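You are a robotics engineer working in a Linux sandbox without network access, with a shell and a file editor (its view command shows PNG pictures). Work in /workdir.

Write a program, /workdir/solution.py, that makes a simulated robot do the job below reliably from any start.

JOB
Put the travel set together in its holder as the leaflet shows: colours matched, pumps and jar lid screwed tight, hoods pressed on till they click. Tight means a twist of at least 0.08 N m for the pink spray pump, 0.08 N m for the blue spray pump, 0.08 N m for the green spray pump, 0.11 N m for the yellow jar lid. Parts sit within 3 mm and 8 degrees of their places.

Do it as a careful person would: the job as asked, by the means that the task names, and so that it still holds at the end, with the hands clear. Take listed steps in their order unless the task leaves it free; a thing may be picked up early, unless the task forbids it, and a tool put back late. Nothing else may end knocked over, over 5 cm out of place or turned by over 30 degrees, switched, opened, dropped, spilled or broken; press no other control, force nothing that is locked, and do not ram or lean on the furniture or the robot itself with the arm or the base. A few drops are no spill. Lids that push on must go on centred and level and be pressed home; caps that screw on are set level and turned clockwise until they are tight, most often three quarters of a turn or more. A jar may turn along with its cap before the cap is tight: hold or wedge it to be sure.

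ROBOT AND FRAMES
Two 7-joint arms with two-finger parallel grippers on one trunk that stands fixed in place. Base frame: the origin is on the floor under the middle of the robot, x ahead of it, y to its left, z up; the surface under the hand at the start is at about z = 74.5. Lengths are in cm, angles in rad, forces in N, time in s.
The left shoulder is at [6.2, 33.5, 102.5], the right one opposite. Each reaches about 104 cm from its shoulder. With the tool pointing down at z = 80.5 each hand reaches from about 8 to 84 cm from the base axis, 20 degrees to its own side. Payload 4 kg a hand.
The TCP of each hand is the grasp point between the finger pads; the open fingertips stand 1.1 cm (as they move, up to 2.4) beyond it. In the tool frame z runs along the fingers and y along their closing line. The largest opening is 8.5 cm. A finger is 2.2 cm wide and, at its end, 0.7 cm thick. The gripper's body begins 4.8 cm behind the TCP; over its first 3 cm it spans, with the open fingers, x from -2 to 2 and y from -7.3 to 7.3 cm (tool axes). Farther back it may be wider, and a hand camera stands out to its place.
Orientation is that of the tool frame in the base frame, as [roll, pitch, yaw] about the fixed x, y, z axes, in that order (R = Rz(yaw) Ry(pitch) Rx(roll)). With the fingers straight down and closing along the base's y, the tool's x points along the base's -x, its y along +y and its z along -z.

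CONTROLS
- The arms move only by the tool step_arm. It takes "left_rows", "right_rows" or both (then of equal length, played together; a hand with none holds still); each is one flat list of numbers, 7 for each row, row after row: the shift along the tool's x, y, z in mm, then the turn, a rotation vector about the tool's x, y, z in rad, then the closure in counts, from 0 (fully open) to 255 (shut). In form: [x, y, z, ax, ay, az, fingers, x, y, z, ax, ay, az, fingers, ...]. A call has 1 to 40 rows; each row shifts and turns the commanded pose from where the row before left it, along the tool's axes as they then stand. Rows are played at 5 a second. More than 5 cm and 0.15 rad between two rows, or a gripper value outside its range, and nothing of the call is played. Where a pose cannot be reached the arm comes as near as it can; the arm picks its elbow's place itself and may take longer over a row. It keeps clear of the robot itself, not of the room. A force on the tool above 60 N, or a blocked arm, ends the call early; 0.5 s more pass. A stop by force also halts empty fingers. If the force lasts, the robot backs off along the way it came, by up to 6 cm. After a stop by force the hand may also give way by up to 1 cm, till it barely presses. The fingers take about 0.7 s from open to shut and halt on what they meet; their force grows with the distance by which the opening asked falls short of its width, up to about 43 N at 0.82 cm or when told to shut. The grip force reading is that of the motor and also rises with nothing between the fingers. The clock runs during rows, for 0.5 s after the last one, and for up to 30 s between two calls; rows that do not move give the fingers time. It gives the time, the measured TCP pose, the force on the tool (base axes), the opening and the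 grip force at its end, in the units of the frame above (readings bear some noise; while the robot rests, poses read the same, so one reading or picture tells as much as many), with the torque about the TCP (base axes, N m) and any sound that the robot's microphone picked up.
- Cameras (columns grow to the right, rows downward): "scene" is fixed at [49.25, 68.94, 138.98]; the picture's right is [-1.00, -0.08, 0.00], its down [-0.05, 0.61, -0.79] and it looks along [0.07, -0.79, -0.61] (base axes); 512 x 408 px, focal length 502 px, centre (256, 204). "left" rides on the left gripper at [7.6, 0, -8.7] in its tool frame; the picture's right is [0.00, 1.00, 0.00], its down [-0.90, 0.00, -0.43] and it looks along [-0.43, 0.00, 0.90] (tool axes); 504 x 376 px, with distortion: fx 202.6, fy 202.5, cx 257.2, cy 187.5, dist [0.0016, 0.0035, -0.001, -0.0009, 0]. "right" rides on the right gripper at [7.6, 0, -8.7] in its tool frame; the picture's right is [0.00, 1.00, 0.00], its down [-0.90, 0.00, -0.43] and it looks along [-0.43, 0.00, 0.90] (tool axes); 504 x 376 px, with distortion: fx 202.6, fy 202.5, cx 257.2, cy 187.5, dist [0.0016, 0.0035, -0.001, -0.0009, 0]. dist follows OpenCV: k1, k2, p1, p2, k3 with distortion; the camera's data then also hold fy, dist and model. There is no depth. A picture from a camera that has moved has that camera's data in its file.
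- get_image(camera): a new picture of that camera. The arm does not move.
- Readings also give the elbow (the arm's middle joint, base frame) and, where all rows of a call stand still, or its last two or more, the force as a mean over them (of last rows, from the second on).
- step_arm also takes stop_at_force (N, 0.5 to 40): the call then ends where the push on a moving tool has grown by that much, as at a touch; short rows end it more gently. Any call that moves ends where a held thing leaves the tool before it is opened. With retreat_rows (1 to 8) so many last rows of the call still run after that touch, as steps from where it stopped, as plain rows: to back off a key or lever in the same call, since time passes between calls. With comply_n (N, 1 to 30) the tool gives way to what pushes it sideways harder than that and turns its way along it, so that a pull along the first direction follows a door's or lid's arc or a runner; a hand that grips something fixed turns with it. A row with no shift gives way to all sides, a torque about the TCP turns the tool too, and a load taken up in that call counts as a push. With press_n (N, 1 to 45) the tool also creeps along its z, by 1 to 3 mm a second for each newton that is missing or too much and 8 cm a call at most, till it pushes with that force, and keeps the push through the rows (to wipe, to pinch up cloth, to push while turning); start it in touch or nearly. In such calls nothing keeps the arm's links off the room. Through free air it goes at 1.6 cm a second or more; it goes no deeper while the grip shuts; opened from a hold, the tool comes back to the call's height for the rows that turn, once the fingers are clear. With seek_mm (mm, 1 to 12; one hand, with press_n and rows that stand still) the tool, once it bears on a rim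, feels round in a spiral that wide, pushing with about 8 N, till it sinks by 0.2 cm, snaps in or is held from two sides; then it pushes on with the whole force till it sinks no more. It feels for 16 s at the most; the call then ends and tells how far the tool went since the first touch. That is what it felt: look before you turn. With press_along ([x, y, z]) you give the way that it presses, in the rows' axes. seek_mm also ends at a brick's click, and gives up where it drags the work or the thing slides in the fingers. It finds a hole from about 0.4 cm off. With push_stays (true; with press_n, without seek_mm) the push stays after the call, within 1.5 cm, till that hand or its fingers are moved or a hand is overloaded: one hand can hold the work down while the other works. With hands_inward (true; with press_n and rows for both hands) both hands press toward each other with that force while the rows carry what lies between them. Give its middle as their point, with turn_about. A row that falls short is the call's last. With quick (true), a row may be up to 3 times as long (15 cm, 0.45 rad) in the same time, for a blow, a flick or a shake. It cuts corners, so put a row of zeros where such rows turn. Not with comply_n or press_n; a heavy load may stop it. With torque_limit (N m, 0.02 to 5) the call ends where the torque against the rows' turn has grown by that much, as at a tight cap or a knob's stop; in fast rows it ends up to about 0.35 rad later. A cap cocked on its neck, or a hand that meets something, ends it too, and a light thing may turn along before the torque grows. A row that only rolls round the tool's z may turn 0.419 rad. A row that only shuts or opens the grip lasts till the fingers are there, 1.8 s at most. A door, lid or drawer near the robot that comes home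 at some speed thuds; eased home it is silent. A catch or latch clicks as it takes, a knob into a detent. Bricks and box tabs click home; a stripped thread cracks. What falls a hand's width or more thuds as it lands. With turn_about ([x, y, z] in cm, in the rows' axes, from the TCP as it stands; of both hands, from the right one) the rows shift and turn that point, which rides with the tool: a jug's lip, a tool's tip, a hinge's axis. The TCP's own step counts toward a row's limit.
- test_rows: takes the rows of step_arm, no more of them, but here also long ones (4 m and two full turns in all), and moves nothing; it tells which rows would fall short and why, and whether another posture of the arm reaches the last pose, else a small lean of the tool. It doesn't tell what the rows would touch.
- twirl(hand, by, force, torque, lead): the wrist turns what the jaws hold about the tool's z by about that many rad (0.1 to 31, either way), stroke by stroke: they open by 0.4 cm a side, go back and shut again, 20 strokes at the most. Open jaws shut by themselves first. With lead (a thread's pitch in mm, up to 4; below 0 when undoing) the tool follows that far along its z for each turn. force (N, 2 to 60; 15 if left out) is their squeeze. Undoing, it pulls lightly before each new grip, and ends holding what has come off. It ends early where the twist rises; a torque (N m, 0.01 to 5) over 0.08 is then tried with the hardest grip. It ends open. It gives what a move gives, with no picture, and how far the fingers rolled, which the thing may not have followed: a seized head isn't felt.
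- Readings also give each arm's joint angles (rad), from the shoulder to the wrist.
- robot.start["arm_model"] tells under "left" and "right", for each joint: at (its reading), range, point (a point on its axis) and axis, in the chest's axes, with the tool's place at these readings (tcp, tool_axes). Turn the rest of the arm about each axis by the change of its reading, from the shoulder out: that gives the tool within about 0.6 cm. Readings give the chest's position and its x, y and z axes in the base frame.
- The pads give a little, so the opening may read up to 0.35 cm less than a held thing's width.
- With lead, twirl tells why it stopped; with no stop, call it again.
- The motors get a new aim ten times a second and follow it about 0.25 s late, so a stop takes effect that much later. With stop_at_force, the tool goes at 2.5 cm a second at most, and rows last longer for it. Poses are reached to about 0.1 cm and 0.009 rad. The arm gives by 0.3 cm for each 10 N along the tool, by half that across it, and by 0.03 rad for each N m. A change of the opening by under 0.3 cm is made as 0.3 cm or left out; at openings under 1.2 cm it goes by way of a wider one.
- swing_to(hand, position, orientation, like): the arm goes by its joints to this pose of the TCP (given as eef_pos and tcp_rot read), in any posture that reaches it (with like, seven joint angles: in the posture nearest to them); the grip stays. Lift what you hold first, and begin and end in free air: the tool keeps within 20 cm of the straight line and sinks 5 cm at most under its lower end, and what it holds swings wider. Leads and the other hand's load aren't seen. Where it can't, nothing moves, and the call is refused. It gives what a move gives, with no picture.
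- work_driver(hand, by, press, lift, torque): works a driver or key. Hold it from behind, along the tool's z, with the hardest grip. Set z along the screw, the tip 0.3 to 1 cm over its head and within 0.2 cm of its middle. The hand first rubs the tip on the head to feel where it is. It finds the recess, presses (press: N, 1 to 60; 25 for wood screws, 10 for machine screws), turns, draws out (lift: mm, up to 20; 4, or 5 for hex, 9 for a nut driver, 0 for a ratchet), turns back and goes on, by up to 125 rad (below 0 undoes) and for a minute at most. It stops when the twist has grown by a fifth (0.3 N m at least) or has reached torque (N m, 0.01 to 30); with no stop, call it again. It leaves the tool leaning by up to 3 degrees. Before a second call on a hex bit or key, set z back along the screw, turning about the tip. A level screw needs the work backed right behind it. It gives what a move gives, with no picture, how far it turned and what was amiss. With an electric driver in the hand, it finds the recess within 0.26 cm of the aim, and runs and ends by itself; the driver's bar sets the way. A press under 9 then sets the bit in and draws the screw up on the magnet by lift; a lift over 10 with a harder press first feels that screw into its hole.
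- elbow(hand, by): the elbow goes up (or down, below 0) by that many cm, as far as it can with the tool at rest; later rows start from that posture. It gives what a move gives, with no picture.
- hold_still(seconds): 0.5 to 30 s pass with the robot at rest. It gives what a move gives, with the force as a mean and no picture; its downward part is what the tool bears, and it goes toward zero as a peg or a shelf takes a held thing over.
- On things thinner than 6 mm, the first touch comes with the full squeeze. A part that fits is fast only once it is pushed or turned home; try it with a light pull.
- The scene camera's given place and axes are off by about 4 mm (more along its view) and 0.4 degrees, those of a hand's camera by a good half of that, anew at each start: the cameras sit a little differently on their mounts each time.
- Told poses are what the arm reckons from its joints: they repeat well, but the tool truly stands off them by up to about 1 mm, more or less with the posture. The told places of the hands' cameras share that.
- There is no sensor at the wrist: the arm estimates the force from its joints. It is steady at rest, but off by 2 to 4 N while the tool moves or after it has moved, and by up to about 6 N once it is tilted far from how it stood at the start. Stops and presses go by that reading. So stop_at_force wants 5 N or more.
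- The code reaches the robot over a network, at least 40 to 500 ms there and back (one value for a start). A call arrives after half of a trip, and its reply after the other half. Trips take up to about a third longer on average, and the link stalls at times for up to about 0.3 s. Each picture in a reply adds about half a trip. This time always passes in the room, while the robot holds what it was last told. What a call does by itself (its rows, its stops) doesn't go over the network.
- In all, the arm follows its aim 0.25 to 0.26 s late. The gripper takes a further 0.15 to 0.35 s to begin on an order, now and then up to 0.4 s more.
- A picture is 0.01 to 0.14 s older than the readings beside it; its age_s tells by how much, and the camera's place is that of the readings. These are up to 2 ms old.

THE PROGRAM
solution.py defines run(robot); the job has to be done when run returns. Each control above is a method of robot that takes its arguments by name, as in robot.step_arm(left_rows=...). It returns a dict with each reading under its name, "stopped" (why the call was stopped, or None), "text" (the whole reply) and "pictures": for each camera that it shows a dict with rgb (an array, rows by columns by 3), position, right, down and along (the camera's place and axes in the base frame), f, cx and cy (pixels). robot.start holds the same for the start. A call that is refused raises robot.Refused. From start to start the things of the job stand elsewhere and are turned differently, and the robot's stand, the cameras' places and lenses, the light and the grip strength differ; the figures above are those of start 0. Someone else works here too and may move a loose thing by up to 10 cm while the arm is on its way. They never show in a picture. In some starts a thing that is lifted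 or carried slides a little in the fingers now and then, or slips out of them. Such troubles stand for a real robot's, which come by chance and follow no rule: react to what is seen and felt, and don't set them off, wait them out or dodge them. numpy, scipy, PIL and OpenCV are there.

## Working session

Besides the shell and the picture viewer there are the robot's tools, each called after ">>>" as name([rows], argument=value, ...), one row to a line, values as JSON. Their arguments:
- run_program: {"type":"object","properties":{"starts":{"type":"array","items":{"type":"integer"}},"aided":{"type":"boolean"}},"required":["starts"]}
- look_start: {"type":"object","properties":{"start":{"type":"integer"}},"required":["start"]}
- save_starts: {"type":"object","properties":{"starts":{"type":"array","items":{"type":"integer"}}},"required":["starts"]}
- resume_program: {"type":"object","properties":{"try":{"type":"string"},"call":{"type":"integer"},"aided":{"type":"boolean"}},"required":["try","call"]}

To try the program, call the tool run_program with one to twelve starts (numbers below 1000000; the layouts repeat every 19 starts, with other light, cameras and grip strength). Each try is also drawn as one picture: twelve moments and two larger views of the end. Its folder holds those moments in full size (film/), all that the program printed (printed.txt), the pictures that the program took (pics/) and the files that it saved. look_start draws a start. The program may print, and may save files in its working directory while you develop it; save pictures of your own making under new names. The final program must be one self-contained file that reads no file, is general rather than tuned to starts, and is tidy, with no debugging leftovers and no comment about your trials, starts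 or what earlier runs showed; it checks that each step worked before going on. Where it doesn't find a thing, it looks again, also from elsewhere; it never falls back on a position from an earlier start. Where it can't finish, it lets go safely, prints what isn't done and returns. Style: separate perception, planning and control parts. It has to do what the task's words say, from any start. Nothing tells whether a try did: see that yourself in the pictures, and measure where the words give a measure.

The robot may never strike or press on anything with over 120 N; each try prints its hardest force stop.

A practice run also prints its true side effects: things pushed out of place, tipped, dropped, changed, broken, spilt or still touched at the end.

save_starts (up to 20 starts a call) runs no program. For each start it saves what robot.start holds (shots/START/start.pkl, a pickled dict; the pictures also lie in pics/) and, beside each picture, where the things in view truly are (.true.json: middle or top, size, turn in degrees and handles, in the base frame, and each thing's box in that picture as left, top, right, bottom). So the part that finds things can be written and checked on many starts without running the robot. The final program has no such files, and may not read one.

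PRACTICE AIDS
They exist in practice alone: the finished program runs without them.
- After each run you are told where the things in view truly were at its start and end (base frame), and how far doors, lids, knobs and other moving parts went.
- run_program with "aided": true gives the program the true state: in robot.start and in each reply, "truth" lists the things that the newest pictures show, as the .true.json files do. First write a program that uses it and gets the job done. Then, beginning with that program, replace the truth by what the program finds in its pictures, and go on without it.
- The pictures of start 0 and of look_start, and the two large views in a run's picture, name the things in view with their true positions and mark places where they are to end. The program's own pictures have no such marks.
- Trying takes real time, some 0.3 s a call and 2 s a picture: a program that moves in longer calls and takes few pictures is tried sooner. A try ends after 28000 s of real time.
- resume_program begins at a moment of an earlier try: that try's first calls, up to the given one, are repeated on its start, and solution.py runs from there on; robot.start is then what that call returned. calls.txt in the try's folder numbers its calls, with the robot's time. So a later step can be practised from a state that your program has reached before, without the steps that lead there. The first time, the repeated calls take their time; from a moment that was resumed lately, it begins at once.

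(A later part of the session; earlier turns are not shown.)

```bash
cd /workdir && cat src/c3_scene.py
```

```text
# ======================================================================== perception: the scene

TABLE_HEIGHT = 74.5
GRID_STEP = 0.5
GRID = np.stack(np.meshgrid(np.arange(12, 85, GRID_STEP), np.arange(-75, 75, GRID_STEP), indexing="ij"), -1)
LEAFLET_LEAN, LEAFLET_WIDTH, LEAFLET_LENGTH = np.radians(36), 42.0, 33.0
TOWEL_HEIGHT = 6.5

LEVEL_TURNS = np.array([rot(Z * a) for a in spread(np.pi, 0.07)])
RESTING_TURNS = np.array([rot(Z * a) @ rot(Y * tip) for a in spread(np.pi, 0.2)
                          for tip in (0, 0, 1.2, np.pi / 2, np.pi / 2, 1.95, np.pi)])


@dataclass(eq=False)
class Thing:
    """Something on the table. Its pose is None while it is not known where it is."""

    name: str
    kind: str
    paint: int
    model: Model
    pose: Pose = None
    last_seen: np.ndarray = None
    missed_at: np.ndarray = None
    seat: "Thing" = None
    in_seat: Pose = None
    fastened: bool = False

    @property
    def is_part(self):
        return self.kind not in ("holder", "board")

    @property
    def is_square(self):
        return self.kind in ("bottle", "jar")

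    @property
    def centre(self):
        return self.pose.apply(self.model.anchor)

    @property
    def in_holder(self):
        return self.seat.in_holder @ self.in_seat if self.seat else Pose()

    def flipped(self, pose):
        """The pose with the two ends of the coloured portion exchanged."""
        turn = rot(X * np.pi)
        return pose @ Pose(turn, self.model.anchor - turn @ self.model.anchor)


def make_things():
    things = [Thing("holder", "holder", BLUE, Model(holder_shape())),
              Thing("pump rack", "board", WOOD, Model(rack_shape(), 1.0)),
              Thing("bottle board", "board", WOOD, Model(board_shape(), 1.0))]
    things[0].model.anchor = np.array([POCKETS[BLUE], -2.8, HOLDER_TOP])
    kinds = [("bottle", bottle_shape, (PINK, BLUE, GREEN)), ("jar", jar_shape, (YELLOW,)),
             ("pump", pump_shape, (PINK, BLUE, GREEN)), ("hood", hood_shape, (PINK, BLUE, GREEN)),
             ("lid", lid_shape, (YELLOW,))]
    return things + [Thing(f"{COLOUR_NAMES[paint]} {kind}", kind, paint, Model(shape(paint)))
                     for kind, shape, paints in kinds for paint in paints]


def plan_votes(views, maps, height):
    """The mean of per-view maps over a level plane, where the views see it."""
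    points = np.dstack([GRID, np.full(GRID.shape[:2], height)])
    total, count = 0.0, 0.7
    for view, values in zip(views, maps):
        pixels = view.project(points)
        total = total + sample(values.astype(np.float32), pixels)
        count = count + (view.paints_at(pixels) != NOTHING)
    return total / count


def feature_points(views):
    """Points in space whose looks match between two views."""
    sift, matcher, points = cv2.SIFT_create(800), cv2.BFMatcher(), [np.empty((0, 3))]
    found = [(view,) + sift.detectAndCompute(view.rgb, (view.paints != NOTHING).view(np.uint8))
             for view in views]
    for (a, a_keys, a_looks), (b, b_keys, b_looks) in itertools.combinations(found, 2):
        if min(len(a_keys), len(b_keys)) < 2:
            continue
        pairs = [(a_keys[m.queryIdx].pt, b_keys[m.trainIdx].pt)
                 for m, second in matcher.knnMatch(a_looks, b_looks, k=2) if m.distance < 0.9 * second.distance]
        pairs = np.reshape(pairs, (-1, 2, 2))
        first, second, base = a.rays(pairs[:, 0]), b.rays(pairs[:, 1]), b.pose.p - a.pose.p
        across = np.cross(first, second)
        ranges = (np.cross(base, second) * across).sum(1) / np.maximum((across ** 2).sum(1), 1e-9)
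        good = (np.abs(unit(across) @ base) < 0.4) & (np.linalg.norm(across, axis=1) > 0.15) & (ranges > 8)
        points.append((a.pose.p + ranges[:, None] * first)[good])
    return np.vstack(points)


def find_leaflet(views, table):
    """The leaning card behind the things, as a (shape, pose) pair, or None."""
    points = feature_points(views)
    points = points[(points[:, 2] > table + 3) & (points[:, 2] < table + 28) & (points[:, 0] > 50)]
    best, chosen = 0.0, np.zeros(len(points), bool)
    for yaw in spread(1.1, 0.01) if len(points) else ():
        feet = points @ heading(yaw) - (points[:, 2] - table) * np.tan(LEAFLET_LEAN)
        close = np.abs(feet[:, None] - feet) < 0.5
        if close.sum(1).max() > chosen.sum():
            best, chosen = yaw, close[close.sum(1).argmax()]
    if chosen.sum() < 12:
        return None
    turn = rot(Z * best) @ rot(Y * LEAFLET_LEAN)
    depth, side, _ = ((points[chosen] - table * Z) @ turn).T
    first, last = np.percentile(side, (2, 98))
    width = max(last - first, 2 * LEAFLET_WIDTH - (last - first))
    card = Shape([box((0, 3), about((first + last) / 2, width), (-2, LEAFLET_LENGTH), WHITE)])
    return card, Pose(turn, table * Z + heading(best) * np.median(depth) / np.cos(LEAFLET_LEAN))


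def find_towel(views, table):
    """Columns that fill the space in which all views see the towel's colour, or None."""
    maps, heights, filled = [view.paints == TEAL for view in views], 0, True
    for level in np.arange(0.5, TOWEL_HEIGHT):
        filled = filled & (plan_votes(views, maps, table + level) > 0.5)
        heights = heights + filled
    heights = cv2.resize(heights.astype(np.float32), None, fx=0.2, fy=0.2, interpolation=cv2.INTER_AREA)
    columns = [drum(1.5, (0, heights[i, j]), TEAL, *(GRID[0, 0] + GRID_STEP * (5 * np.array([i, j]) + 2)))
               for i, j in np.argwhere(heights > 1)]
    return (Shape(columns), Pose(p=table * Z)) if columns else None


class Scene:
    """What is known of the things on the table, kept up to date from the hands' views."""

    FOUND = 0.85

    def __init__(self):
        self.things = make_things()
        self.holder, self.parts = self.things[0], [thing for thing in self.things if thing.is_part]
        self.table = TABLE_HEIGHT
        self.leaflet = self.towel = None
        self.random = np.random.default_rng(0)

    @property
    def seated(self):
        return [part for part in self.parts if part.seat]

    def part(self, kind, paint):
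        return next(thing for thing in self.things if (thing.kind, thing.paint) == (kind, paint))

    def bodies(self, *without):
        known = [(t.model.shape, t.pose) for t in self.things if t.pose is not None and t not in without]
        return known + ([self.leaflet] if self.leaflet else [])

    def ground_at(self, point):
        """The height of the table or of the board at this place."""
        for thing in self.things:
            if thing.kind == "board" and thing.pose is not None:
                if np.all(np.abs(thing.pose.local(point)[:2]) < thing.model.shape.high[:2]):
                    return self.table + BOARD_TOP
        return self.table

    def put(self, thing, pose):
        """Records a thing's pose (None: unknown). What is seated on it goes along."""
        thing.pose = pose
        if pose is not None:
            thing.last_seen = thing.centre
        for rider in self.things:
            if rider.seat is thing:
                self.put(rider, pose and pose @ rider.in_seat)

    def seat(self, part, pose):
        """Records that a part sits on its base at this pose."""
        part.seat = self.base_of(part)
        part.in_seat = part.seat.pose.inverse() @ pose
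        self.put(part, pose)

    def unseat(self, part, pose):
        """Records that a part is loose, and so all that was on it."""
        self.put(part, pose)
        part.seat, part.fastened = None, False
        for rider in self.seated:
            if rider.seat is part:
                self.unseat(rider, rider.pose)

    def base_of(self, part):
        kind = FITS[part.kind].base
        return self.holder if kind == "holder" else self.part(kind, part.paint)

    def has_base(self, part):
        """Whether what the part goes on is ready and known to be there."""
        base = self.base_of(part)
        return base.pose is not None and (base.fastened or not base.is_part)

    def goal(self, part):
        """The pose in which a part comes to rest when it is set on its base."""
        base, fit = self.base_of(part), FITS[part.kind]
        foot = base.pose.apply(X * POCKETS[part.paint]) if base is self.holder else base.pose.p
        return Pose(self.holder.pose.R, foot + Z * fit.set_at)

    def views_of(self, point, views, most=6):
        showing = [view for view in views if view.sees(point)]
        return sorted(showing, key=lambda view: -view.scale_at(point))[:most]

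    def rate(self, thing, pose, views):
        """How well the views bear out a pose: about 1.5 for a right one, under 1 for a wrong one."""
        coloured, plain, _ = edge_support(thing.model, pose, views, self.bodies(thing))
        return coloured + plain

    def seeds(self, thing, views):
        """Places where the views show the thing's colour unaccounted for, and a mislaid part's own place."""
        cues, peaks = [(thing.paint, (1.3, 2.2, 3.2, 5.5, 6.3), 0.4)], []
        if thing.is_part and thing.last_seen is not None and self.has_base(thing):
            peaks.append(self.goal(thing).apply(thing.model.anchor))
        if thing.kind == "jar":
            cues.append((HOLE, (4.3, 5.1), 0.8))
        elif not thing.is_part:
            cues = [(WOOD, (BOARD_TOP,), 5.0) if thing.kind == "board" else (BLUE, (HOLDER_TOP,), 0.4)]
        for paint, heights, blur in cues if views else ():
            maps = [self.unexplained(view, paint, thing) for view in views]
            votes = np.array([cv2.GaussianBlur(plan_votes(views, maps, self.table + height), (0, 0), blur / GRID_STEP)
                              for height in heights])
            best = votes.max(0)
            tops = np.argwhere((best >= cv2.dilate(best, np.ones((9, 9)))) & (best > 0.1))
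            for i, j in sorted(tops, key=lambda top: -best[tuple(top)])[:5]:
                height = heights[votes[:, i, j].argmax()] - 1.8 * (paint == HOLE)
                peaks.append(np.append(GRID[i, j], self.table + height))
        return peaks

    def unexplained(self, view, paint, thing):
        if paint == HOLE:
            marked = (view.hollows(thing.model.opening * view.scale_at(view.pose.p * (1, 1, 0) + self.table * Z)) > 0)
            marked &= view.paints != NOTHING
        else:
            marked = view.paints == paint
        pixels = np.argwhere(marked)[:, ::-1]
        bodies = [body for body in self.bodies(thing) if paint in body[0].paint and body is not self.leaflet]
        for shift in ((0, 0), (2, 0), (-2, 0), (0, 2), (0, -2)) if bodies else ():
            taken = cast(bodies, view.pose.p, view.rays(pixels + shift))[1] == paint
            marked[pixels[taken, 1], pixels[taken, 0]] = False
            pixels = pixels[~taken]
        if self.leaflet:
            depths = cast([self.leaflet], view.pose.p, view.rays(pixels))[0]
            on_card = view.pose.p[2] + np.minimum(depths, 999) * view.rays(pixels)[:, 2] > self.table + 2
            marked[pixels[on_card, 1], pixels[on_card, 0]] = False
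        return marked

    def search(self, thing, views, near):
        """The best (rating, pose) of a thing near a place."""
        model, others, views = thing.model, self.bodies(thing), self.views_of(near, views)
        if not views:
            return 0.0, None
        evidence = Evidence(model, views, others, near, model.shape.radius + 3, self.table)
        if thing.is_part:
            poses = climb(evidence, RESTING_TURNS, near, 1.2, 0.35, self.random)
        else:
            near = np.append(near[:2], self.table + model.anchor[2])
            poses = climb(evidence, LEVEL_TURNS, near, (X + Y) * model.step * 3, Z * 0.1, self.random)
        distinct = []
        for pose in poses:
            column = 2 if thing.is_part else 0
            if len(distinct) < 3 and all(p.R[:, column] @ pose.R[:, column] < 0.94 for p in distinct):
                distinct.append(pose)
        if thing.is_square:
            distinct.append(thing.flipped(distinct[0]))
        results = [self.polish(thing, pose, views) for pose in distinct]
        areas = evidence(np.array([pose.R for _, pose in results]), np.array([pose.p for _, pose in results]))
        shares = np.clip(areas / model.visible_area, -1, 1.2)
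        return max(((rating + 0.5 * (share - 0.8), pose) for (rating, pose), share in zip(results, shares)),
                   key=lambda result: result[0])

    def polish(self, thing, pose, views):
        """Refines a pose; a thing that seems to rest squarely on its ground is taken to do so."""
        model, others = thing.model, self.bodies(thing)
        pose = refine(model, pose, views, others, FREE if thing.is_part else FLAT)
        rating, settled = self.rate(thing, pose, views), self.settled(thing, pose)
        if settled is not None:
            settled = refine(model, settled, views, others, FLAT, reaches=(3, 2.5, 2))
            settled_rating = self.rate(thing, settled, views)
            if settled_rating > rating - 0.12:
                return max(rating, settled_rating), settled
        return rating, pose

    def settled(self, thing, pose):
        """The nearest pose that lies or stands squarely on the ground, if one is near."""
        if not thing.is_part:
            return None
        anchor, shape = thing.model.anchor, thing.model.shape
        up = pose.R[2]
        if thing.is_square or abs(up[2]) > 0.7:
            level = np.sign(up) * (np.abs(up) == np.abs(up).max())
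        else:
            level = unit(up * (1, 1, 0))
        turn, centre = pose.R @ turn_onto(level, up), pose.apply(anchor)
        below = {1: anchor[2] - shape.low[2], -1: shape.high[2] - anchor[2], 0: shape.high[0]}[round(level[2])]
        height = self.ground_at(centre) + below
        if angle_between(level, up) > 0.25 or abs(centre[2] - height) > 0.35:
            return None
        return Pose(turn, np.append(centre[:2], height) - turn @ anchor)

    def find(self, things, views):
        """Looks for lost things in the views. Of rivals for one spot the best rated gets it."""
        for paint in dict.fromkeys(thing.paint for thing in things):
            lost = [thing for thing in things if thing.paint == paint and thing.pose is None and not thing.seat]
            options = [(*self.search(thing, views, seed), thing, seed)
                       for thing in lost for seed in self.seeds(thing, views)]
            while options:
                rating, pose, thing, _ = max(options, key=lambda option: option[0])
                if rating < self.FOUND - 0.25 * (thing.kind == "board"):
                    if rating > 0.4 and thing.last_seen is None:
                        thing.last_seen = pose.apply(thing.model.anchor)
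                    break
                self.put(thing, pose)
                reach = thing.model.shape.radius + 3
                options = [(*self.search(other, views, seed), other, seed)
                           if np.linalg.norm(seed - thing.centre) < reach else (score, found, other, seed)
                           for score, found, other, seed in options if other is not thing]

    def find_holder(self, views):
        """Finds the empty holder. The cameras are tuned on each candidate before it is judged."""
        options = [self.search(self.holder, views, seed) for seed in self.seeds(self.holder, views)]
        for _, pose in sorted((option for option in options if option[1]), key=lambda option: -option[0])[:2]:
            self.put(self.holder, pose)
            self.calibrate(views)
            if self.rate(self.holder, self.holder.pose, self.views_of(self.holder.centre, views)) > self.FOUND:
                return
            self.put(self.holder, None)
            for view in views:
                view.camera.correction = Pose()

    def calibrate(self, views):
        """Corrects the cameras' told poses so that their views of the holder agree."""
        cameras = list(dict.fromkeys(view.camera for view in views))
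        self.put(self.holder, refine(self.holder.model, self.holder.pose, views, self.bodies(self.holder), FLAT,
                                     calibrate=cameras, reaches=(6, 5, 4, 3, 3, 2.5, 2, 2)))

    def find_fixtures(self, views):
        """Looks for the leaflet, the towel and the boards, as far as they are not known."""
        self.leaflet = self.leaflet or find_leaflet(views, self.table)
        self.towel = self.towel or find_towel(views, self.table)
        self.find([thing for thing in self.things if thing.kind == "board"], views)

    def assume_leaflet(self):
        """Puts a wide card close behind all things, in case the leaflet was not made out."""
        foot = max(thing.last_seen[0] for thing in self.things if thing.last_seen is not None) + 8
        self.leaflet = self.leaflet or (Shape([box((0, 3), about(0, 120), (-2, LEAFLET_LENGTH), WHITE)]),
                                        Pose(rot(Y * LEAFLET_LEAN), (foot, 0, self.table)))

    def review(self, views):
        """Checks the loose parts that close views show, and looks in them for the lost ones."""
        for part in self.parts:
            if part.pose is None or part.seat:
                continue
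            close = [view for view in self.views_of(part.centre, views) if view.scale_at(part.centre) > 5.5]
            expected, share = presence(part.model, part.pose, close, self.bodies(part))
            if len(close) > 1 and expected > 150:
                rating, pose = self.polish(part, part.pose, close) if share > 0.4 else (0.0, None)
                self.put(part, pose if rating > self.FOUND else None)
        self.find(self.parts, views)

    def pinpoint(self, part, views):
        """Fits a loose part afresh in views taken around it. Tells whether it is there."""
        near = part.centre
        rating, pose = max(self.polish(part, part.pose, views), self.search(part, views, near),
                           key=lambda result: result[0])
        self.put(part, None)
        for rival in self.parts:
            if rival.paint == part.paint and not rival.seat and rival is not part:
                rival_rating, rival_pose = self.search(rival, views, near)
                if rival_rating > max(rating + 0.1, self.FOUND) and (
                        pose is None or np.linalg.norm(rival_pose.apply(rival.model.anchor) - near) < 1.2):
                    self.put(rival, rival_pose)
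                    return False
        if rating > self.FOUND:
            self.put(part, self.open_end_down(part, pose, views) if part.kind in ("hood", "lid") else pose)
        return part.pose is not None

    def open_end_down(self, cap, pose, views):
        """Of a cap's two poses with the same outline, the one whose open end is the dark one."""
        pose = pose if pose.axis[2] > 0 else cap.flipped(pose)
        bottom, top = (end_brightness(cap.model, pose, views, self.bodies(cap), end) for end in (False, True))
        limit = 0.62 if pose.axis[2] > 0.7 else 0.45
        return cap.flipped(pose) if (limit if top is None else top) < (bottom or limit) else pose

    def whole_set(self):
        """The holder and all that is seated in it as one thing."""
        solids = self.holder.model.shape.solids + [
            (is_round, centre + part.in_holder.p, half, paint) for part in self.seated
            for (is_round, centre, half, paint), thin in zip(part.model.shape.solids, part.model.shape.thin) if not thin]
        whole = Thing("set", "holder", BLUE, Model(Shape(solids)))
        whole.model.anchor = self.holder.model.anchor
        return whole

    def track_set(self, views):
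        """Follows the holder with all that is in it, also when it was moved."""
        whole, pose, options = self.whole_set(), self.holder.pose, [(self.FOUND, None)]
        self.put(self.holder, None)
        if pose is not None and views:
            rating, pose = self.polish(whole, pose, views)
            if rating > self.FOUND and presence(whole.model, pose, views, self.bodies())[1] > 0.7:
                return self.put(self.holder, pose)
            options += [(rating, pose), self.search(whole, views, self.holder.last_seen)]
        options += [self.search(whole, views, seed) for seed in self.seeds(whole, views)]
        self.put(self.holder, max(options, key=lambda option: option[0])[1])

    def in_place(self, part, pose):
        """Whether a part at this pose sits on its base, fastened or not."""
        if not self.has_base(part):
            return False
        offset, fit = pose.p - self.goal(part).p, FITS[part.kind]
        return (np.hypot(*offset[:2]) < 0.4 and fit.home_at - fit.set_at - 0.3 < offset[2] < 0.35
                and angle_between(pose.axis, Z) < 0.13)

    def check_seated(self, focus, views):
        """Checks the seated parts: closely the one that the views were taken for, the others for being there."""
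        for part in self.seated:
            if part.seat is None:
                continue
            fit, others = FITS[part.kind], self.bodies(part)
            pose = refine(part.model, part.pose, views, others, SEATED)
            expected, share = presence(part.model, pose, views, others)
            if expected > (100 if part is focus else 300) and share < 0.35:
                self.unseat(part, None)
            elif part is focus and not self.in_place(part, pose):
                self.unseat(part, pose)
            elif part is focus:
                home = self.goal(part).p[2] + fit.home_at - fit.set_at
                part.fastened &= part.is_square or pose.p[2] < home + 0.3
                place = np.append(pose.apply(part.model.anchor)[:2], home if part.fastened else pose.p[2])
                self.seat(part, Pose(rot(Z * pose.yaw), place))

    def drift(self, thing, views):
        """The small motion that takes a part or the set to where one hand now sees it; None if it is gone."""
        model = self.whole_set().model if thing is self.holder else thing.model
        others = self.bodies(thing, *(self.seated if thing is self.holder else ()))
        pose = refine(model, thing.pose, views, others, NEARBY, reaches=(5, 4, 3, 2.5, 2))
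        expected, share = presence(model, pose, views[-1:], others)
        if expected < 40:
            return Pose()
        if share > 0.6 and np.linalg.norm(pose.apply(model.anchor) - thing.centre) < 0.5:
            return pose @ thing.pose.inverse()
        return None

    def slid_pose(self, part, held, view, earlier_tool):
        """Where a part has slid to between the fingers, as the hand's own camera shows it; None if it has not.

        One view tells little about distance and tilt. So the part is sought the way that its weight has pulled
        it since an earlier pose of the tool, and is taken to have swung only if nothing else fits.
        """
        model, views, near = part.model, [view.from_tool()], held.apply(part.model.anchor)

        def rated(pose, doubt, way):
            pose = refine(model, pose, views, [], doubt, np.column_stack([np.cross(Y, way), Y, way]), reaches=(3, 2.5, 2))
            coloured, plain, _ = edge_support(model, pose, views, [])
            share = presence(model, pose, views, [])[1]
            return coloured + plain + 2 * share - 0.4 * np.linalg.norm(pose.apply(model.anchor) - near), coloured, pose

        ray = unit((near - views[0].pose.p) * (1, 0, 1))
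        across, downs = np.cross(Y, ray), [unit(-tool.R[2] * (1, 0, 1)) for tool in (earlier_tool, view.tool)]
        shifts = [(across, by) for by in sorted(np.linspace(-1.2, 1.2, 9), key=abs)]
        shifts += itertools.product(downs[:1 + (angle_between(*downs) > 0.3)], np.arange(0.3, 1.6, 0.3))
        options = [rated(held.shifted(way * by), SLIDING, way) for way, by in shifts]
        rating, coloured, pose = max(options, key=lambda option: option[0] + 0.1 * (option is options[0]))
        if rating < 2.6:
            turns = np.array([rot(Y * angle) @ held.R for angle in spread(1.6, 0.03)])
            evidence = Evidence(model, views, [], near, model.shape.radius + 3)
            found = climb(evidence, turns, near, 0.6 * across, 0.15 * Y, self.random)
            swung = [rated(pose, SWINGING, ray) for pose in found[:40:10]]
            swung = [option for option in swung if held.gap_to(option[2])[1] > 0.3]
            rating, coloured, pose = max([(rating + 0.4, coloured, pose)] + swung, key=lambda option: option[0])
        slid = np.linalg.norm((pose.apply(model.anchor) - near)[::2]) > 0.2 or held.gap_to(pose)[1] > 0.3
        return pose if slid and coloured > 0.35 else None
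```

```bash
cd /workdir && cat src/e1_hand.py src/e2_moves.py
```

```text
# ======================================================================== control: one arm

class Setback(Exception):
    """A step did not go as planned. The job is taken up again from what the cameras show."""


class Hand:
    """An arm with its gripper and its camera. Both hands share one dict of the latest readings."""

    OPEN = 8.5
    MOST_ROWS = 40
    CALM, BRISK = (4.5, 0.14), (10.0, 0.32)

    def __init__(self, robot, side, readings):
        self.robot, self.side, self.readings = robot, side, readings
        chest = Pose(np.array(readings["chest axes"]).T, readings["chest position"])
        self.kinematics = Kinematics(readings["arm_model"][side], chest)
        self.camera, self.opening, self.parked = Camera(), self.OPEN, False
        self.load = self.grip = self.load_seen_from = None
        self.sounds = ""

    def reading(self, name):
        return self.readings[f"{self.side}_{name}"]

    @property
    def pose(self):
        return Pose(Rotation.from_euler("xyz", self.reading("tcp_rot")).as_matrix(), self.reading("eef_pos"))

    @property
    def joints(self):
        return np.array(self.reading("joint angles"))

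    @property
    def gap(self):
        return self.reading("finger_gap")

    @property
    def outline(self):
        return outline_with(self.load, self.grip.held) if self.load else HAND_OUTLINE

    def call(self, control, **arguments):
        try:
            reply = getattr(self.robot, control)(**arguments)
        except self.robot.Refused as refusal:
            raise Setback(f"{control} was refused: {refusal}") from refusal
        self.readings.update(reply)
        self.sounds += str(reply.get("heard") or "")
        if self.load and self.gap < 0.3 * self.grip.width:
            self.lose_load()
        return reply

    def lose_load(self):
        part, self.load = self.load, None
        part.last_seen = np.append(self.pose.p[:2], TABLE_HEIGHT + 1.5)
        raise Setback(f"the {part.name} slipped out of the fingers")

    def look(self):
        picture = self.call("get_image", camera=self.side)["pictures"][self.side]
        return View(picture, self.camera, self.pose, self.gap)

    def rows(self, poses):
        """The rows that take the tool through these poses, as the argument for this hand."""
        closure = int(np.clip(round((self.OPEN - self.opening) * 255 / self.OPEN), 0, 255))
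        steps = [last.inverse() @ pose for last, pose in zip([self.pose] + poses, poses)]
        return {f"{self.side}_rows": [float(value) for step in steps
                                      for value in (*step.p * 10, *rotvec(step.R), closure)]}

    def play(self, poses, **options):
        """Takes the tool through closely spaced poses. Tells whether it got through without a stop."""
        for first in range(0, len(poses), self.MOST_ROWS):
            if self.call("step_arm", **self.rows(poses[first:first + self.MOST_ROWS]), **options)["stopped"]:
                return False
        return True

    def can_follow(self, path):
        poses = paced([self.pose] + path, *self.BRISK)
        return (len(poses) <= self.MOST_ROWS
                and f"{self.side} hand would fall short" not in self.call("test_rows", **self.rows(poses)))

    def follow(self, *legs, brisk=False):
        """Goes along paths through free air, halting for a moment at the end of each."""
        poses = [self.pose]
        for leg in legs:
            steps = paced(poses[-1:] + leg, *(self.BRISK if brisk else self.CALM))
            if len(steps) > 1 or poses[-1].gap_to(leg[-1])[0] > 0.01 or leg is legs[-1]:
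                poses += steps + steps[-1:]
        through = self.play(poses[1:], quick=brisk)
        if through and not self.is_at(poses[-1], 1.2, 0.08) and self.is_at(poses[-1], 3.0, 0.14):
            through = self.play(poses[-1:] * 2)
        if not through or not self.is_at(poses[-1], 1.2, 0.08):
            raise Setback(f"the {self.side} hand did not get where it was sent")

    def is_at(self, pose, distance, angle):
        return np.all(np.less(self.pose.gap_to(pose), (distance, angle)))

    def settle(self, pose):
        """A short move that ends as exactly at a pose as the readings tell."""
        for _ in range(3):
            if not self.is_at(pose, 0.03, 0.004):
                self.follow([pose])

    def swing(self, pose, joints):
        """Goes to a pose by the joints, in the posture nearest to these angles."""
        self.call("swing_to", hand=self.side, position=pose.p.tolist(), like=joints.tolist(),
                  orientation=Rotation.from_matrix(pose.R).as_euler("xyz").tolist())

    def touch(self, goal, force, stride=0.2, expected=np.inf):
        """Feels its way down to a pose and tells whether something stopped it.

        The force reading is rough, so a stop counts only at an expected height or twice at the same one.
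        """
        for _ in range(8):
            if self.play(paced([self.pose, goal], stride, 0.05), stop_at_force=force):
                return self.pose.p[2] > goal.p[2] + 0.3
            if abs(self.pose.p[2] - expected) < 0.12:
                break
            expected = self.pose.p[2]
        return True

    def approach(self, goal):
        """Goes to a pose close to things, and no farther than to an unexpected touch."""
        if self.touch(goal, 9.0, 0.5) and not self.is_at(goal, 0.2, 0.05):
            raise Setback(f"the {self.side} hand met something on its way")
        if not self.is_at(goal, 0.4, 0.05):
            raise Setback(f"the {self.side} hand did not get where it was sent")

    def open(self, opening):
        self.load, self.opening = None, opening
        self.play([self.pose])

    def shut_on(self, width):
        """Shuts the fingers hard and makes sure that they hold something of this width."""
        opening = self.opening
        self.open(0.0)
        if not max(width - 0.4, 0.3 * width) < self.gap < width + 0.3:
            found = self.gap
            self.open(opening)
            raise Setback(f"the fingers shut to {found:.1f} cm instead of {width:.1f} cm")

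    def press(self, force, rows):
        self.play([self.pose] * rows, press_n=force)

    def twist(self, angle, force, torque):
        """Turns clockwise while pressing. Tells how far it got and whether the torque stopped it."""
        start = self.pose
        through = self.play(paced([start, start.rolled(angle)], 1.0, 0.09), press_n=force, torque_limit=torque)
        return rotvec(start.R.T @ self.pose.R)[2], not through
# ======================================================================== control: handling things

SWING_STAGE = 0.5
TOUCH_FORCE = 6.0
TWIST_FORCE = 13.0
SNUG_TORQUE, PROOF_TORQUE = 0.25, 0.42
SNAP_FORCES = (15.0, 25.0, 35.0, 45.0)
# Along the pads, where a part may have slid, and across them.
FEELING_SPOTS = np.array([(0, 0)] + [(way * along, way * across) for along, across in (
    (0.17, 0), (0, 0.17), (0.34, 0), (0.22, 0.2), (0.22, -0.2), (0.52, 0), (0.7, 0)) for way in (1, -1)])


class Handler:
    """Carries out planned moves with one hand at a time, checking each by sight and touch."""

    def __init__(self, robot, scene):
        readings = dict(robot.start)
        self.scene, self.hands = scene, [Hand(robot, side, readings) for side in ("left", "right")]

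    def travel(self, hand, tool, *onward):
        """Takes the tool up and across to a pose, or as near above it as is safe, in a posture that reaches on."""
        outline, brisk = hand.outline, hand.load is None
        start, goal = (cruising(self.scene, pose, outline) for pose in (hand.pose, tool))
        for route in routes(self.scene, hand.kinematics, hand.joints, start, goal, outline):
            if hand.can_follow(route + [tool, *onward]):
                return hand.follow([start], route, brisk=brisk)
        final = hand.kinematics.solve(goal)[0]
        if final is None:
            raise Setback(f"the {hand.side} hand cannot reach there")
        hand.follow([start], [aloft(hand.kinematics, start)], brisk=brisk)
        for joints in np.linspace(hand.joints, final, int(np.abs(final - hand.joints).max() / SWING_STAGE) + 2)[1:]:
            hand.swing(aloft(hand.kinematics, hand.kinematics.forward(joints)), joints)
        hand.follow([goal], brisk=brisk)

    def park(self, hand):
        if not hand.parked:
            self.travel(hand, parking_pose(hand.kinematics.outward))
            hand.parked = True

    def go(self, hand, tool, *onward):
        """Travels with one hand after the other one has made way."""
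        for other in self.hands:
            if other is not hand:
                self.park(other)
        hand.parked = False
        self.travel(hand, tool, *onward)

    def past_load(self, hand, view):
        return view.without(hand.load.model.shape, view.tool @ hand.grip.held) if hand.load else view

    def views_from(self, hand, tools):
        """Views from those of the tool poses that the hand gets to."""
        views, load = [], hand.load
        if not load:
            hand.opening = hand.OPEN
        for tool in tools:
            try:
                self.go(hand, tool)
                views.append(self.past_load(hand, hand.look()))
            except Setback:
                if hand.load is not load:
                    raise
        return views

    def sight(self, thing, views):
        """The correction for a pose near a thing, from the hand's latest views of it.

        A thing that was missed at this place before, and then found here after all, is only hidden by glare.
        """
        drift = self.scene.drift(thing, views)
        if drift is None and (thing.missed_at is None or np.linalg.norm(thing.centre - thing.missed_at) > 0.5):
            thing.missed_at = thing.centre
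            self.scene.put(thing, None)
            raise Setback(f"the {thing.name} is no longer where it was")
        return drift or Pose()

    def pick(self, part, transfer):
        hand, width = transfer.hand, transfer.grip.width
        hand.opening = transfer.opening
        self.go(hand, stood_off(transfer.tool), transfer.tool)
        views = [hand.look()]
        hand.approach(stood_off(self.sight(part, views) @ transfer.tool))
        views.append(hand.look())
        drift = self.sight(part, views)
        pose, tool = drift @ part.pose, drift @ transfer.tool
        hand.settle(stood_off(tool))
        try:
            hand.approach(tool)
            hand.shut_on(width)
        except Setback:
            self.withdraw(hand)
            raise
        hand.load, hand.load_seen_from = part, hand.pose
        hand.grip = Grip(centred(part, hand.pose.inverse() @ pose, width), width)
        self.scene.put(part, None)
        self.withdraw(hand)
        self.check_load(hand, hand.look())

    def withdraw(self, hand):
        """Leaves the things the way that the hand came in."""
        knee = stood_off(hand.pose)
        hand.follow([hand.pose.toward(knee, 0.25)], [knee, cruising(self.scene, knee, hand.outline)])

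    def check_load(self, hand, view):
        """Updates how the load lies in the fingers. Tells whether it has slid."""
        held = self.scene.slid_pose(hand.load, hand.grip.held, view, hand.load_seen_from)
        hand.load_seen_from = view.tool
        if held is not None:
            hand.grip = Grip(centred(hand.load, held, hand.grip.width), hand.grip.width)
        return held is not None

    def bring_over(self, hand, planner, pose, seating):
        """Takes the load above a place, anew if it slides on the way. Returns its pose there and a view."""
        for _ in range(4):
            variant = planner.best_pose(hand, hand.grip, pose, seating)[1]
            if variant is None:
                break
            self.go(hand, variant @ hand.grip.held.inverse())
            view = hand.look()
            if not self.check_load(hand, view):
                return variant, self.past_load(hand, view)
        raise Setback(f"the {hand.load.name} cannot be put there as it is held")

    def insert(self, hand, planner):
        """Sets the load into its pocket or onto its base and lets go."""
        scene, part = self.scene, hand.load
        base = scene.base_of(part)
        place, view = self.bring_over(hand, planner, scene.goal(part), True)
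        clearance = base.pose.p[2] + base.model.shape.high[2] + 0.7 - place.p[2] - part.model.shape.low[2]
        hand.approach((self.sight(scene.holder, [view]) @ place @ hand.grip.held.inverse()).shifted(Z * clearance))
        near = hand.look()
        self.check_load(hand, near)
        tool = self.sight(scene.holder, [view, self.past_load(hand, near)]) @ place @ hand.grip.held.inverse()
        hand.sounds = ""
        self.feel_in(hand, tool, clearance, FITS[part.kind].slack)
        self.let_go(hand)
        scene.seat(part, place)
        self.withdraw(hand)

    def feel_in(self, hand, tool, clearance, slack):
        """Lowers the load to a pose, trying spots around it as long as it lands on a rim."""
        across = unit(tool.R[:, 1] * (1, 1, 0))
        pattern = FEELING_SPOTS @ [np.cross(across, Z), across]
        spots, rim = pattern, np.inf
        hand.settle(tool.shifted(Z * clearance))
        while hand.touch(tool.shifted(spots[0] - 1.2 * Z), TOUCH_FORCE, expected=rim):
            height = hand.pose.p[2]
            if height < tool.p[2] + slack:
                return
            if height < rim - 2.0 < np.inf:
                spots = spots[0] + 0.6 * pattern
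            spots, rim = spots[1:], height if height < rim - 2.0 else max(rim, height)
            if not len(spots):
                break
            hand.follow([hand.pose.shifted(Z * (rim + 0.3 - height))],
                        [tool.shifted(spots[0] + Z * (rim + 0.3 - tool.p[2]))])
        raise Setback(f"the {hand.load.name} did not go in")

    def let_go(self, hand):
        hand.open(hand.grip.width + RELEASE_MARGIN)

    def set_down(self, hand, planner, rest):
        """Puts the load down at a free spot."""
        place, _ = self.bring_over(hand, planner, rest, False)
        hand.approach((place @ hand.grip.held.inverse()).shifted(2.5 * Z))
        self.lower(hand, 3.7)

    def lower(self, hand, depth):
        """Lets the load down till it touches, and leaves it there."""
        hand.touch(hand.pose.shifted(-Z * depth), TOUCH_FORCE)
        part, pose = hand.load, hand.pose @ hand.grip.held
        self.let_go(hand)
        self.scene.put(part, pose)
        self.withdraw(hand)

    def hover(self, thing, hand, tool, opening, clearance):
        """Brings the empty hand to just above a pose at a thing. Returns that pose as now seen."""
        hand.opening = opening
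        self.go(hand, tool)
        tool = self.sight(thing, [hand.look()]) @ tool
        hand.approach(tool.shifted(Z * clearance))
        hand.settle(tool.shifted(Z * clearance))
        return tool

    def drag(self, part, hand, tool, shift):
        """Rolls or slides a part a short way under the shut fingertips."""
        tool = self.hover(part, hand, tool, 0.0, 0.9)
        if hand.touch(tool.shifted(-Z), TOUCH_FORCE):
            pressing = hand.pose.shifted(-0.12 * Z)
            hand.play(paced([hand.pose, pressing, pressing.shifted(shift)], 0.15, 0.05))
            self.scene.put(part, part.pose.shifted(shift / 2))
        self.withdraw(hand)

    def screw(self, cap, hand, tool, angle, ease_first):
        """Turns a cap till the torque stops two strokes in a row, or four if that is before its thread's end."""
        width, thread = cap.model.shape.width, 2 * np.pi * FITS[cap.kind].turns
        tool = self.hover(self.scene.holder, hand, tool, width + RELEASE_MARGIN, 2.0)
        total = stops = 0
        try:
            hand.approach(tool)
            for _ in range(2 * ease_first):
                self.stroke(hand, width, tool.rolled(angle), -angle)
            while stops < (2 if total > thread + 0.3 else 4):
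                if total > 1.7 * thread:
                    raise Setback(f"the {cap.name} does not get tight")
                turned, stopped = self.stroke(hand, width, tool, angle)
                total, stops = total + max(turned, 0.1), (stops + 1) * stopped
        finally:
            self.withdraw(hand)

    def stroke(self, hand, width, start, angle):
        """Takes a cap anew and turns it, pressing so that the holder stays. Tells how far, and whether it stopped.

        The torque reading is rough, so after a stop the cap gets a short turn against a higher limit.
        """
        if not hand.is_at(start, 0.5, 0.1):
            hand.follow([hand.pose.shifted(Z)], [hand.pose.toward(start, 0.5).shifted(Z), start.shifted(Z)], brisk=True)
        hand.settle(start)
        hand.shut_on(width)
        hand.press(TWIST_FORCE, 3)
        turned, stopped = hand.twist(angle, TWIST_FORCE, SNUG_TORQUE)
        if stopped and angle > 0:
            turned += hand.twist(PROOF_TURN, TWIST_FORCE, PROOF_TORQUE)[0]
        hand.open(width + RELEASE_MARGIN)
        return turned, stopped

    def press(self, hand, tool):
        """Presses a hood down ever harder. Tells whether it clicked."""
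        tool = self.hover(self.scene.holder, hand, tool, 0.0, 0.9)
        if hand.touch(tool.shifted(-Z), TOUCH_FORCE):
            for force in SNAP_FORCES:
                if not self.heard_click():
                    hand.press(force, 6)
        self.withdraw(hand)
        return self.heard_click()

    def heard_click(self):
        return any(sound in hand.sounds for hand in self.hands for sound in ("snap", "click"))
```

```bash
cd /workdir && cat src/f_job.py src/d1_kin.py
```

```text
# ======================================================================== the job

MOST_ATTEMPTS = 8


class Job:
    """Puts the set together part by part, in the leaflet's order."""

    def __init__(self, robot):
        self.scene = Scene()
        self.handler = Handler(robot, self.scene)
        self.hands = self.handler.hands
        self.surveys = 0

    def planner(self, part, spread):
        return Planner(self.scene, self.hands, part, spread)

    def survey(self, hands):
        """Views of the whole table, each time from other places."""
        offset = self.scene.random.uniform(-4, 4, 3) * (1, 1, 0.5) * (self.surveys > 0)
        self.surveys += 1
        return [view for hand in hands
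                for view in self.handler.views_from(hand, survey_poses(hand.kinematics.outward, offset))]

    def look_around(self, hand, thing, point, count, distance):
        return self.handler.views_from(hand, viewpoints(self.scene, hand, thing, point, count, distance))

    def hand_for(self, point, leeway):
        """The hand that holds something, else the one at work unless the point is too far over to the other's side."""
        return max(self.hands, key=lambda hand: hand.kinematics.outward * point[1] / 2
                   + leeway * (not hand.parked) + 1000 * bool(hand.load))

    def take_stock(self):
        """Finds all things, and tunes the cameras on the holder."""
        scene, views = self.scene, []
        for hand in sorted(self.hands, key=lambda hand: -hand.kinematics.outward * hand.pose.p[1]):
            self.handler.park(hand)
        while scene.holder.pose is None:
            if self.surveys == 3:
                raise Setback("the holder is nowhere to be seen")
            views = self.survey(self.hands)
            scene.find_holder(views)
        scene.find_fixtures(views)
        middle = scene.holder.pose.apply(Z * HOLDER_TOP)
        close = [view for hand in self.hands[::-1] for view in self.look_around(hand, scene.holder, middle, 4, 3)]
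        if scene.drift(scene.holder, close) is not None:
            scene.calibrate(close + views)
        scene.find(scene.parts, views)
        scene.assume_leaflet()

    def inspect_set(self, part):
        """Looks at the holder where a part belongs, and farther afield if it is gone. Returns the views."""
        scene = self.scene
        for attempt in range(5):
            known = scene.holder.pose is not None
            point = (scene.holder.pose.apply((POCKETS[part.paint], 0, 4)) if known else scene.holder.last_seen)
            hand = self.hand_for(point, 14)
            if known or attempt < 2:
                views = self.look_around(hand, scene.holder, point, 3, 7 if known else 10)
            else:
                views = self.survey([hand] if hand.load else self.hands)
            scene.track_set(views)
            if known and scene.holder.pose is not None:
                scene.check_seated(part, views)
                return views
        raise Setback("the holder is nowhere to be seen")

    def locate(self, part):
        """Looks at a loose part from close by, and farther afield if it is not where it was."""
        scene = self.scene
        for attempt in range(5):
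            if part.pose is None and (attempt >= 2 or part.last_seen is None):
                scene.find(scene.parts, self.survey(self.hands))
                if part.pose is None and (attempt >= 2 or part.last_seen is None):
                    break
            point, known = part.last_seen, part.pose is not None
            hand = self.hand_for(0.7 * point + 0.3 * scene.goal(part).p, 3)
            views = self.look_around(hand, part, point, 3, 6 if known else 10)
            scene.review(views)
            if part.pose is not None and np.linalg.norm(part.centre - point) < 4 and scene.pinpoint(part, views):
                return
        raise Setback(f"the {part.name} is nowhere to be seen")

    def bring(self, part, spread):
        """Takes a loose part to its place: out of a tight spot first, and by way of a free one to change the grip."""
        for _ in range(4):
            self.locate(part)
            if self.scene.in_place(part, part.pose):
                return self.scene.seat(part, part.pose)
            planner = self.planner(part, spread)
            if transfer := planner.plan():
                self.handler.pick(part, transfer)
                if transfer.rest is None:
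                    return self.deliver(transfer.hand, part, spread)
                self.handler.set_down(transfer.hand, self.planner(part, spread), transfer.rest)
            elif nudge := planner.nudge():
                self.handler.drag(part, *nudge)
            else:
                break
        raise Setback(f"no grip takes the {part.name} to its place")

    def deliver(self, hand, part, spread):
        """Seats the part in the hand, after a fresh look at the holder if that turns out to have moved."""
        try:
            self.handler.insert(hand, self.planner(part, spread))
        except Setback:
            if self.scene.holder.pose is not None or not hand.load:
                raise
            self.inspect_set(part)
            if not self.scene.has_base(part):
                raise
            self.handler.insert(hand, self.planner(part, spread))

    def fasten(self, part, spread, again):
        if part.is_square or part.kind == "hood" and self.handler.heard_click():
            return True
        planner = self.planner(part, spread)
        plan = planner.pressing() if part.kind == "hood" else planner.stroke()
        if plan is None:
            raise Setback(f"no hand gets at the {part.name}")
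        if part.kind == "hood":
            return self.handler.press(*plan)
        self.handler.screw(part, *plan, ease_first=again)
        return True

    def advance(self, part, spread):
        """Does what is left to do for one part and checks it."""
        scene, fit = self.scene, FITS[part.kind]
        for hand in self.hands:
            hand.sounds = ""
        again = part.seat is not None
        if not again:
            self.bring(part, spread)
        part.fastened = self.fasten(part, spread, again)
        if part.fastened:
            scene.seat(part, Pose(part.pose.R, scene.goal(part).p + Z * (fit.home_at - fit.set_at)))
        self.inspect_set(part)

    def empty_hands(self):
        """Puts down whatever is still held: as planned for a change of grip, or else just as it hangs."""
        for hand in self.hands:
            if hand.load:
                planner = self.planner(hand.load, 0.0)
                rests = list(planner.resting_poses()) + list(planner.hanging_poses(hand.pose @ hand.grip.held))
                rest = next((rest for rest in rests if planner.best_pose(hand, hand.grip, rest)[0] < 15), None)
                if rest:
                    self.handler.set_down(hand, planner, rest)
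                else:
                    self.handler.lower(hand, hand.pose.p[2] - self.scene.table)

    def is_due(self, part):
        base = self.scene.base_of(part)
        return not part.fastened and (base.fastened or not base.is_part)

    def assemble(self):
        self.take_stock()
        attempts, steps, troubled = dict.fromkeys(self.scene.parts, 0), list(FITS), False
        while due := [part for part in attempts if self.is_due(part) and attempts[part] < MOST_ATTEMPTS]:
            part = min(due, key=lambda part: (steps.index(part.kind), attempts[part]))
            attempts[part] += 1
            try:
                if troubled or self.scene.holder.pose is None:
                    self.empty_hands()
                    self.scene.find(self.scene.parts, self.inspect_set(part))
                troubled = False
                if self.is_due(part):
                    self.advance(part, 0.6 * (attempts[part] - 1))
            except Setback as setback:
                troubled = True
                print(f"{part.name}: {setback}")

    def clear_away(self):
        self.empty_hands()
        for hand in self.hands:
            hand.opening = hand.OPEN
            self.handler.park(hand)


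def run(robot):
    job = Job(robot)
    for stage in (job.assemble, job.clear_away):
        try:
            stage()
        except Setback as setback:
            print(setback)
    undone = [part.name for part in job.scene.parts if not part.fastened]
    print(f"Not done: {', '.join(undone)}." if undone else "The travel set is complete.")
# ======================================================================== planning: reach

class Kinematics:
    """The arm as a ball shoulder, a hinged elbow and a ball wrist."""

    SWIVELS = np.radians(np.arange(-70, 71, 5))

    def __init__(self, model, chest):
        points, axes = chest.apply(model["point"]), np.array(model["axis"]) @ chest.R.T
        self.limits = np.array(model["range"])
        self.shoulder = points[1]
        self.outward = np.sign(self.shoulder[1])
        self.upper = np.linalg.norm(points[3] - points[1])
        self.fore = np.linalg.norm(points[5] - points[3])
        self.hand = np.linalg.norm(chest.apply(model["tcp"]) - points[5])
        self.signs, R = np.ones(7), np.eye(3)
        for i, reading in enumerate(model["at"]):
            own = Y if i % 2 else Z
            self.signs[i] = np.sign(axes[i] @ (R @ own))
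            R = R @ rot(own * self.signs[i] * reading)
        self.mount = R.T @ chest.R @ np.array(model["tool_axes"]).T

    def forward(self, joints):
        R, p = np.eye(3), self.shoulder.copy()
        for i, length in enumerate((0, self.upper, 0, self.fore, 0, self.hand, 0)):
            R = R @ rot((Y if i % 2 else Z) * self.signs[i] * joints[i])
            p += length * R[:, 2]
        return Pose(R @ self.mount, p)

    def drawn_in(self, pose, least, most):
        """The pose moved level till the wrist is between these distances from the shoulder."""
        reach = pose.p - self.hand * pose.axis - self.shoulder
        span = np.clip(np.linalg.norm(reach), least, most)
        level = reach * (1, 1, 0)
        return pose.shifted(unit(level) * np.sqrt(max(span ** 2 - reach[2] ** 2, 0)) - level)

    def span(self, pose):
        return float(np.linalg.norm(pose.p - self.hand * pose.axis - self.shoulder))

    def roll_between(self, start, end):
        """How far the tool rolls about its own z while the joints go straight from start to end."""
        turns = [self.forward(joints).R for joints in np.linspace(start, end, 20)]
        return sum(rotvec(a.T @ b)[2] for a, b in zip(turns, turns[1:]))

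    def solve(self, pose):
        """Joint angles for a tool pose and a cost for their comfort; None and inf if out of reach."""
        wrist = pose.p - self.hand * pose.axis
        span = np.linalg.norm(wrist - self.shoulder)
        to_other_arm = np.linalg.norm(wrist - self.shoulder * (1, -1, 1))
        if not 27.0 < span < self.upper + self.fore - 1.0 or to_other_arm < 18.0:
            return None, np.inf
        line = (wrist - self.shoulder) / span
        up = unit(Z - line * line[2])
        out = np.cross(up, line) * self.outward
        along = (self.upper ** 2 - self.fore ** 2 + span ** 2) / (2 * span)
        radial = np.outer(np.cos(self.SWIVELS), up) + np.outer(np.sin(self.SWIVELS), out)
        upper = unit(along * line + np.sqrt(self.upper ** 2 - along ** 2) * radial)
        fore = unit(span * line - self.upper * upper)
        hand = np.broadcast_to(pose.axis, fore.shape)
        hinges = [unit(np.cross(a, b)) for a, b in ((Z, upper), (upper, fore), (fore, hand))]
        flange_y = (pose.R @ self.mount.T)[:, 1]

        def twist(a, b, about):
            return np.arctan2((np.cross(a, b) * about).sum(-1), (a * b).sum(-1))

        def bend(a, b):
            return np.arccos(np.clip((a * b).sum(-1), -1, 1))

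        joints = self.signs * np.column_stack([
            twist(Y, hinges[0], Z), bend(Z, upper), twist(hinges[0], hinges[1], upper),
            bend(upper, fore), twist(hinges[1], hinges[2], fore), bend(fore, hand),
            twist(hinges[2], flange_y, hand)])
        behind = np.abs(joints[:, 0]) > np.pi / 2
        joints[behind, 1] *= -1
        for i in (0, 2):
            joints[behind, i] -= np.pi * np.sign(joints[behind, i])
        margin = np.minimum(joints - self.limits[:, 0], self.limits[:, 1] - joints)[:, 3:]
        cost = 2 * (self.SWIVELS - 0.15) ** 2 + (10 * np.maximum(0.4 - margin, 0) ** 2).sum(1)
        cost += 0.1 * max(span - (self.upper + self.fore - 4), 0) ** 2
        to_trunk = np.hypot(wrist[0] - self.shoulder[0], max(self.outward * wrist[1], 0))
        cost += 0.012 * max(22.0 - to_trunk, 0) ** 2
        valid = (margin.min(1) > 0.08) & (joints[:, 5] > 0.2)
        if not valid.any():
            return None, np.inf
        best = np.argmin(np.where(valid, cost, np.inf))
        return joints[best], float(cost[best])
```

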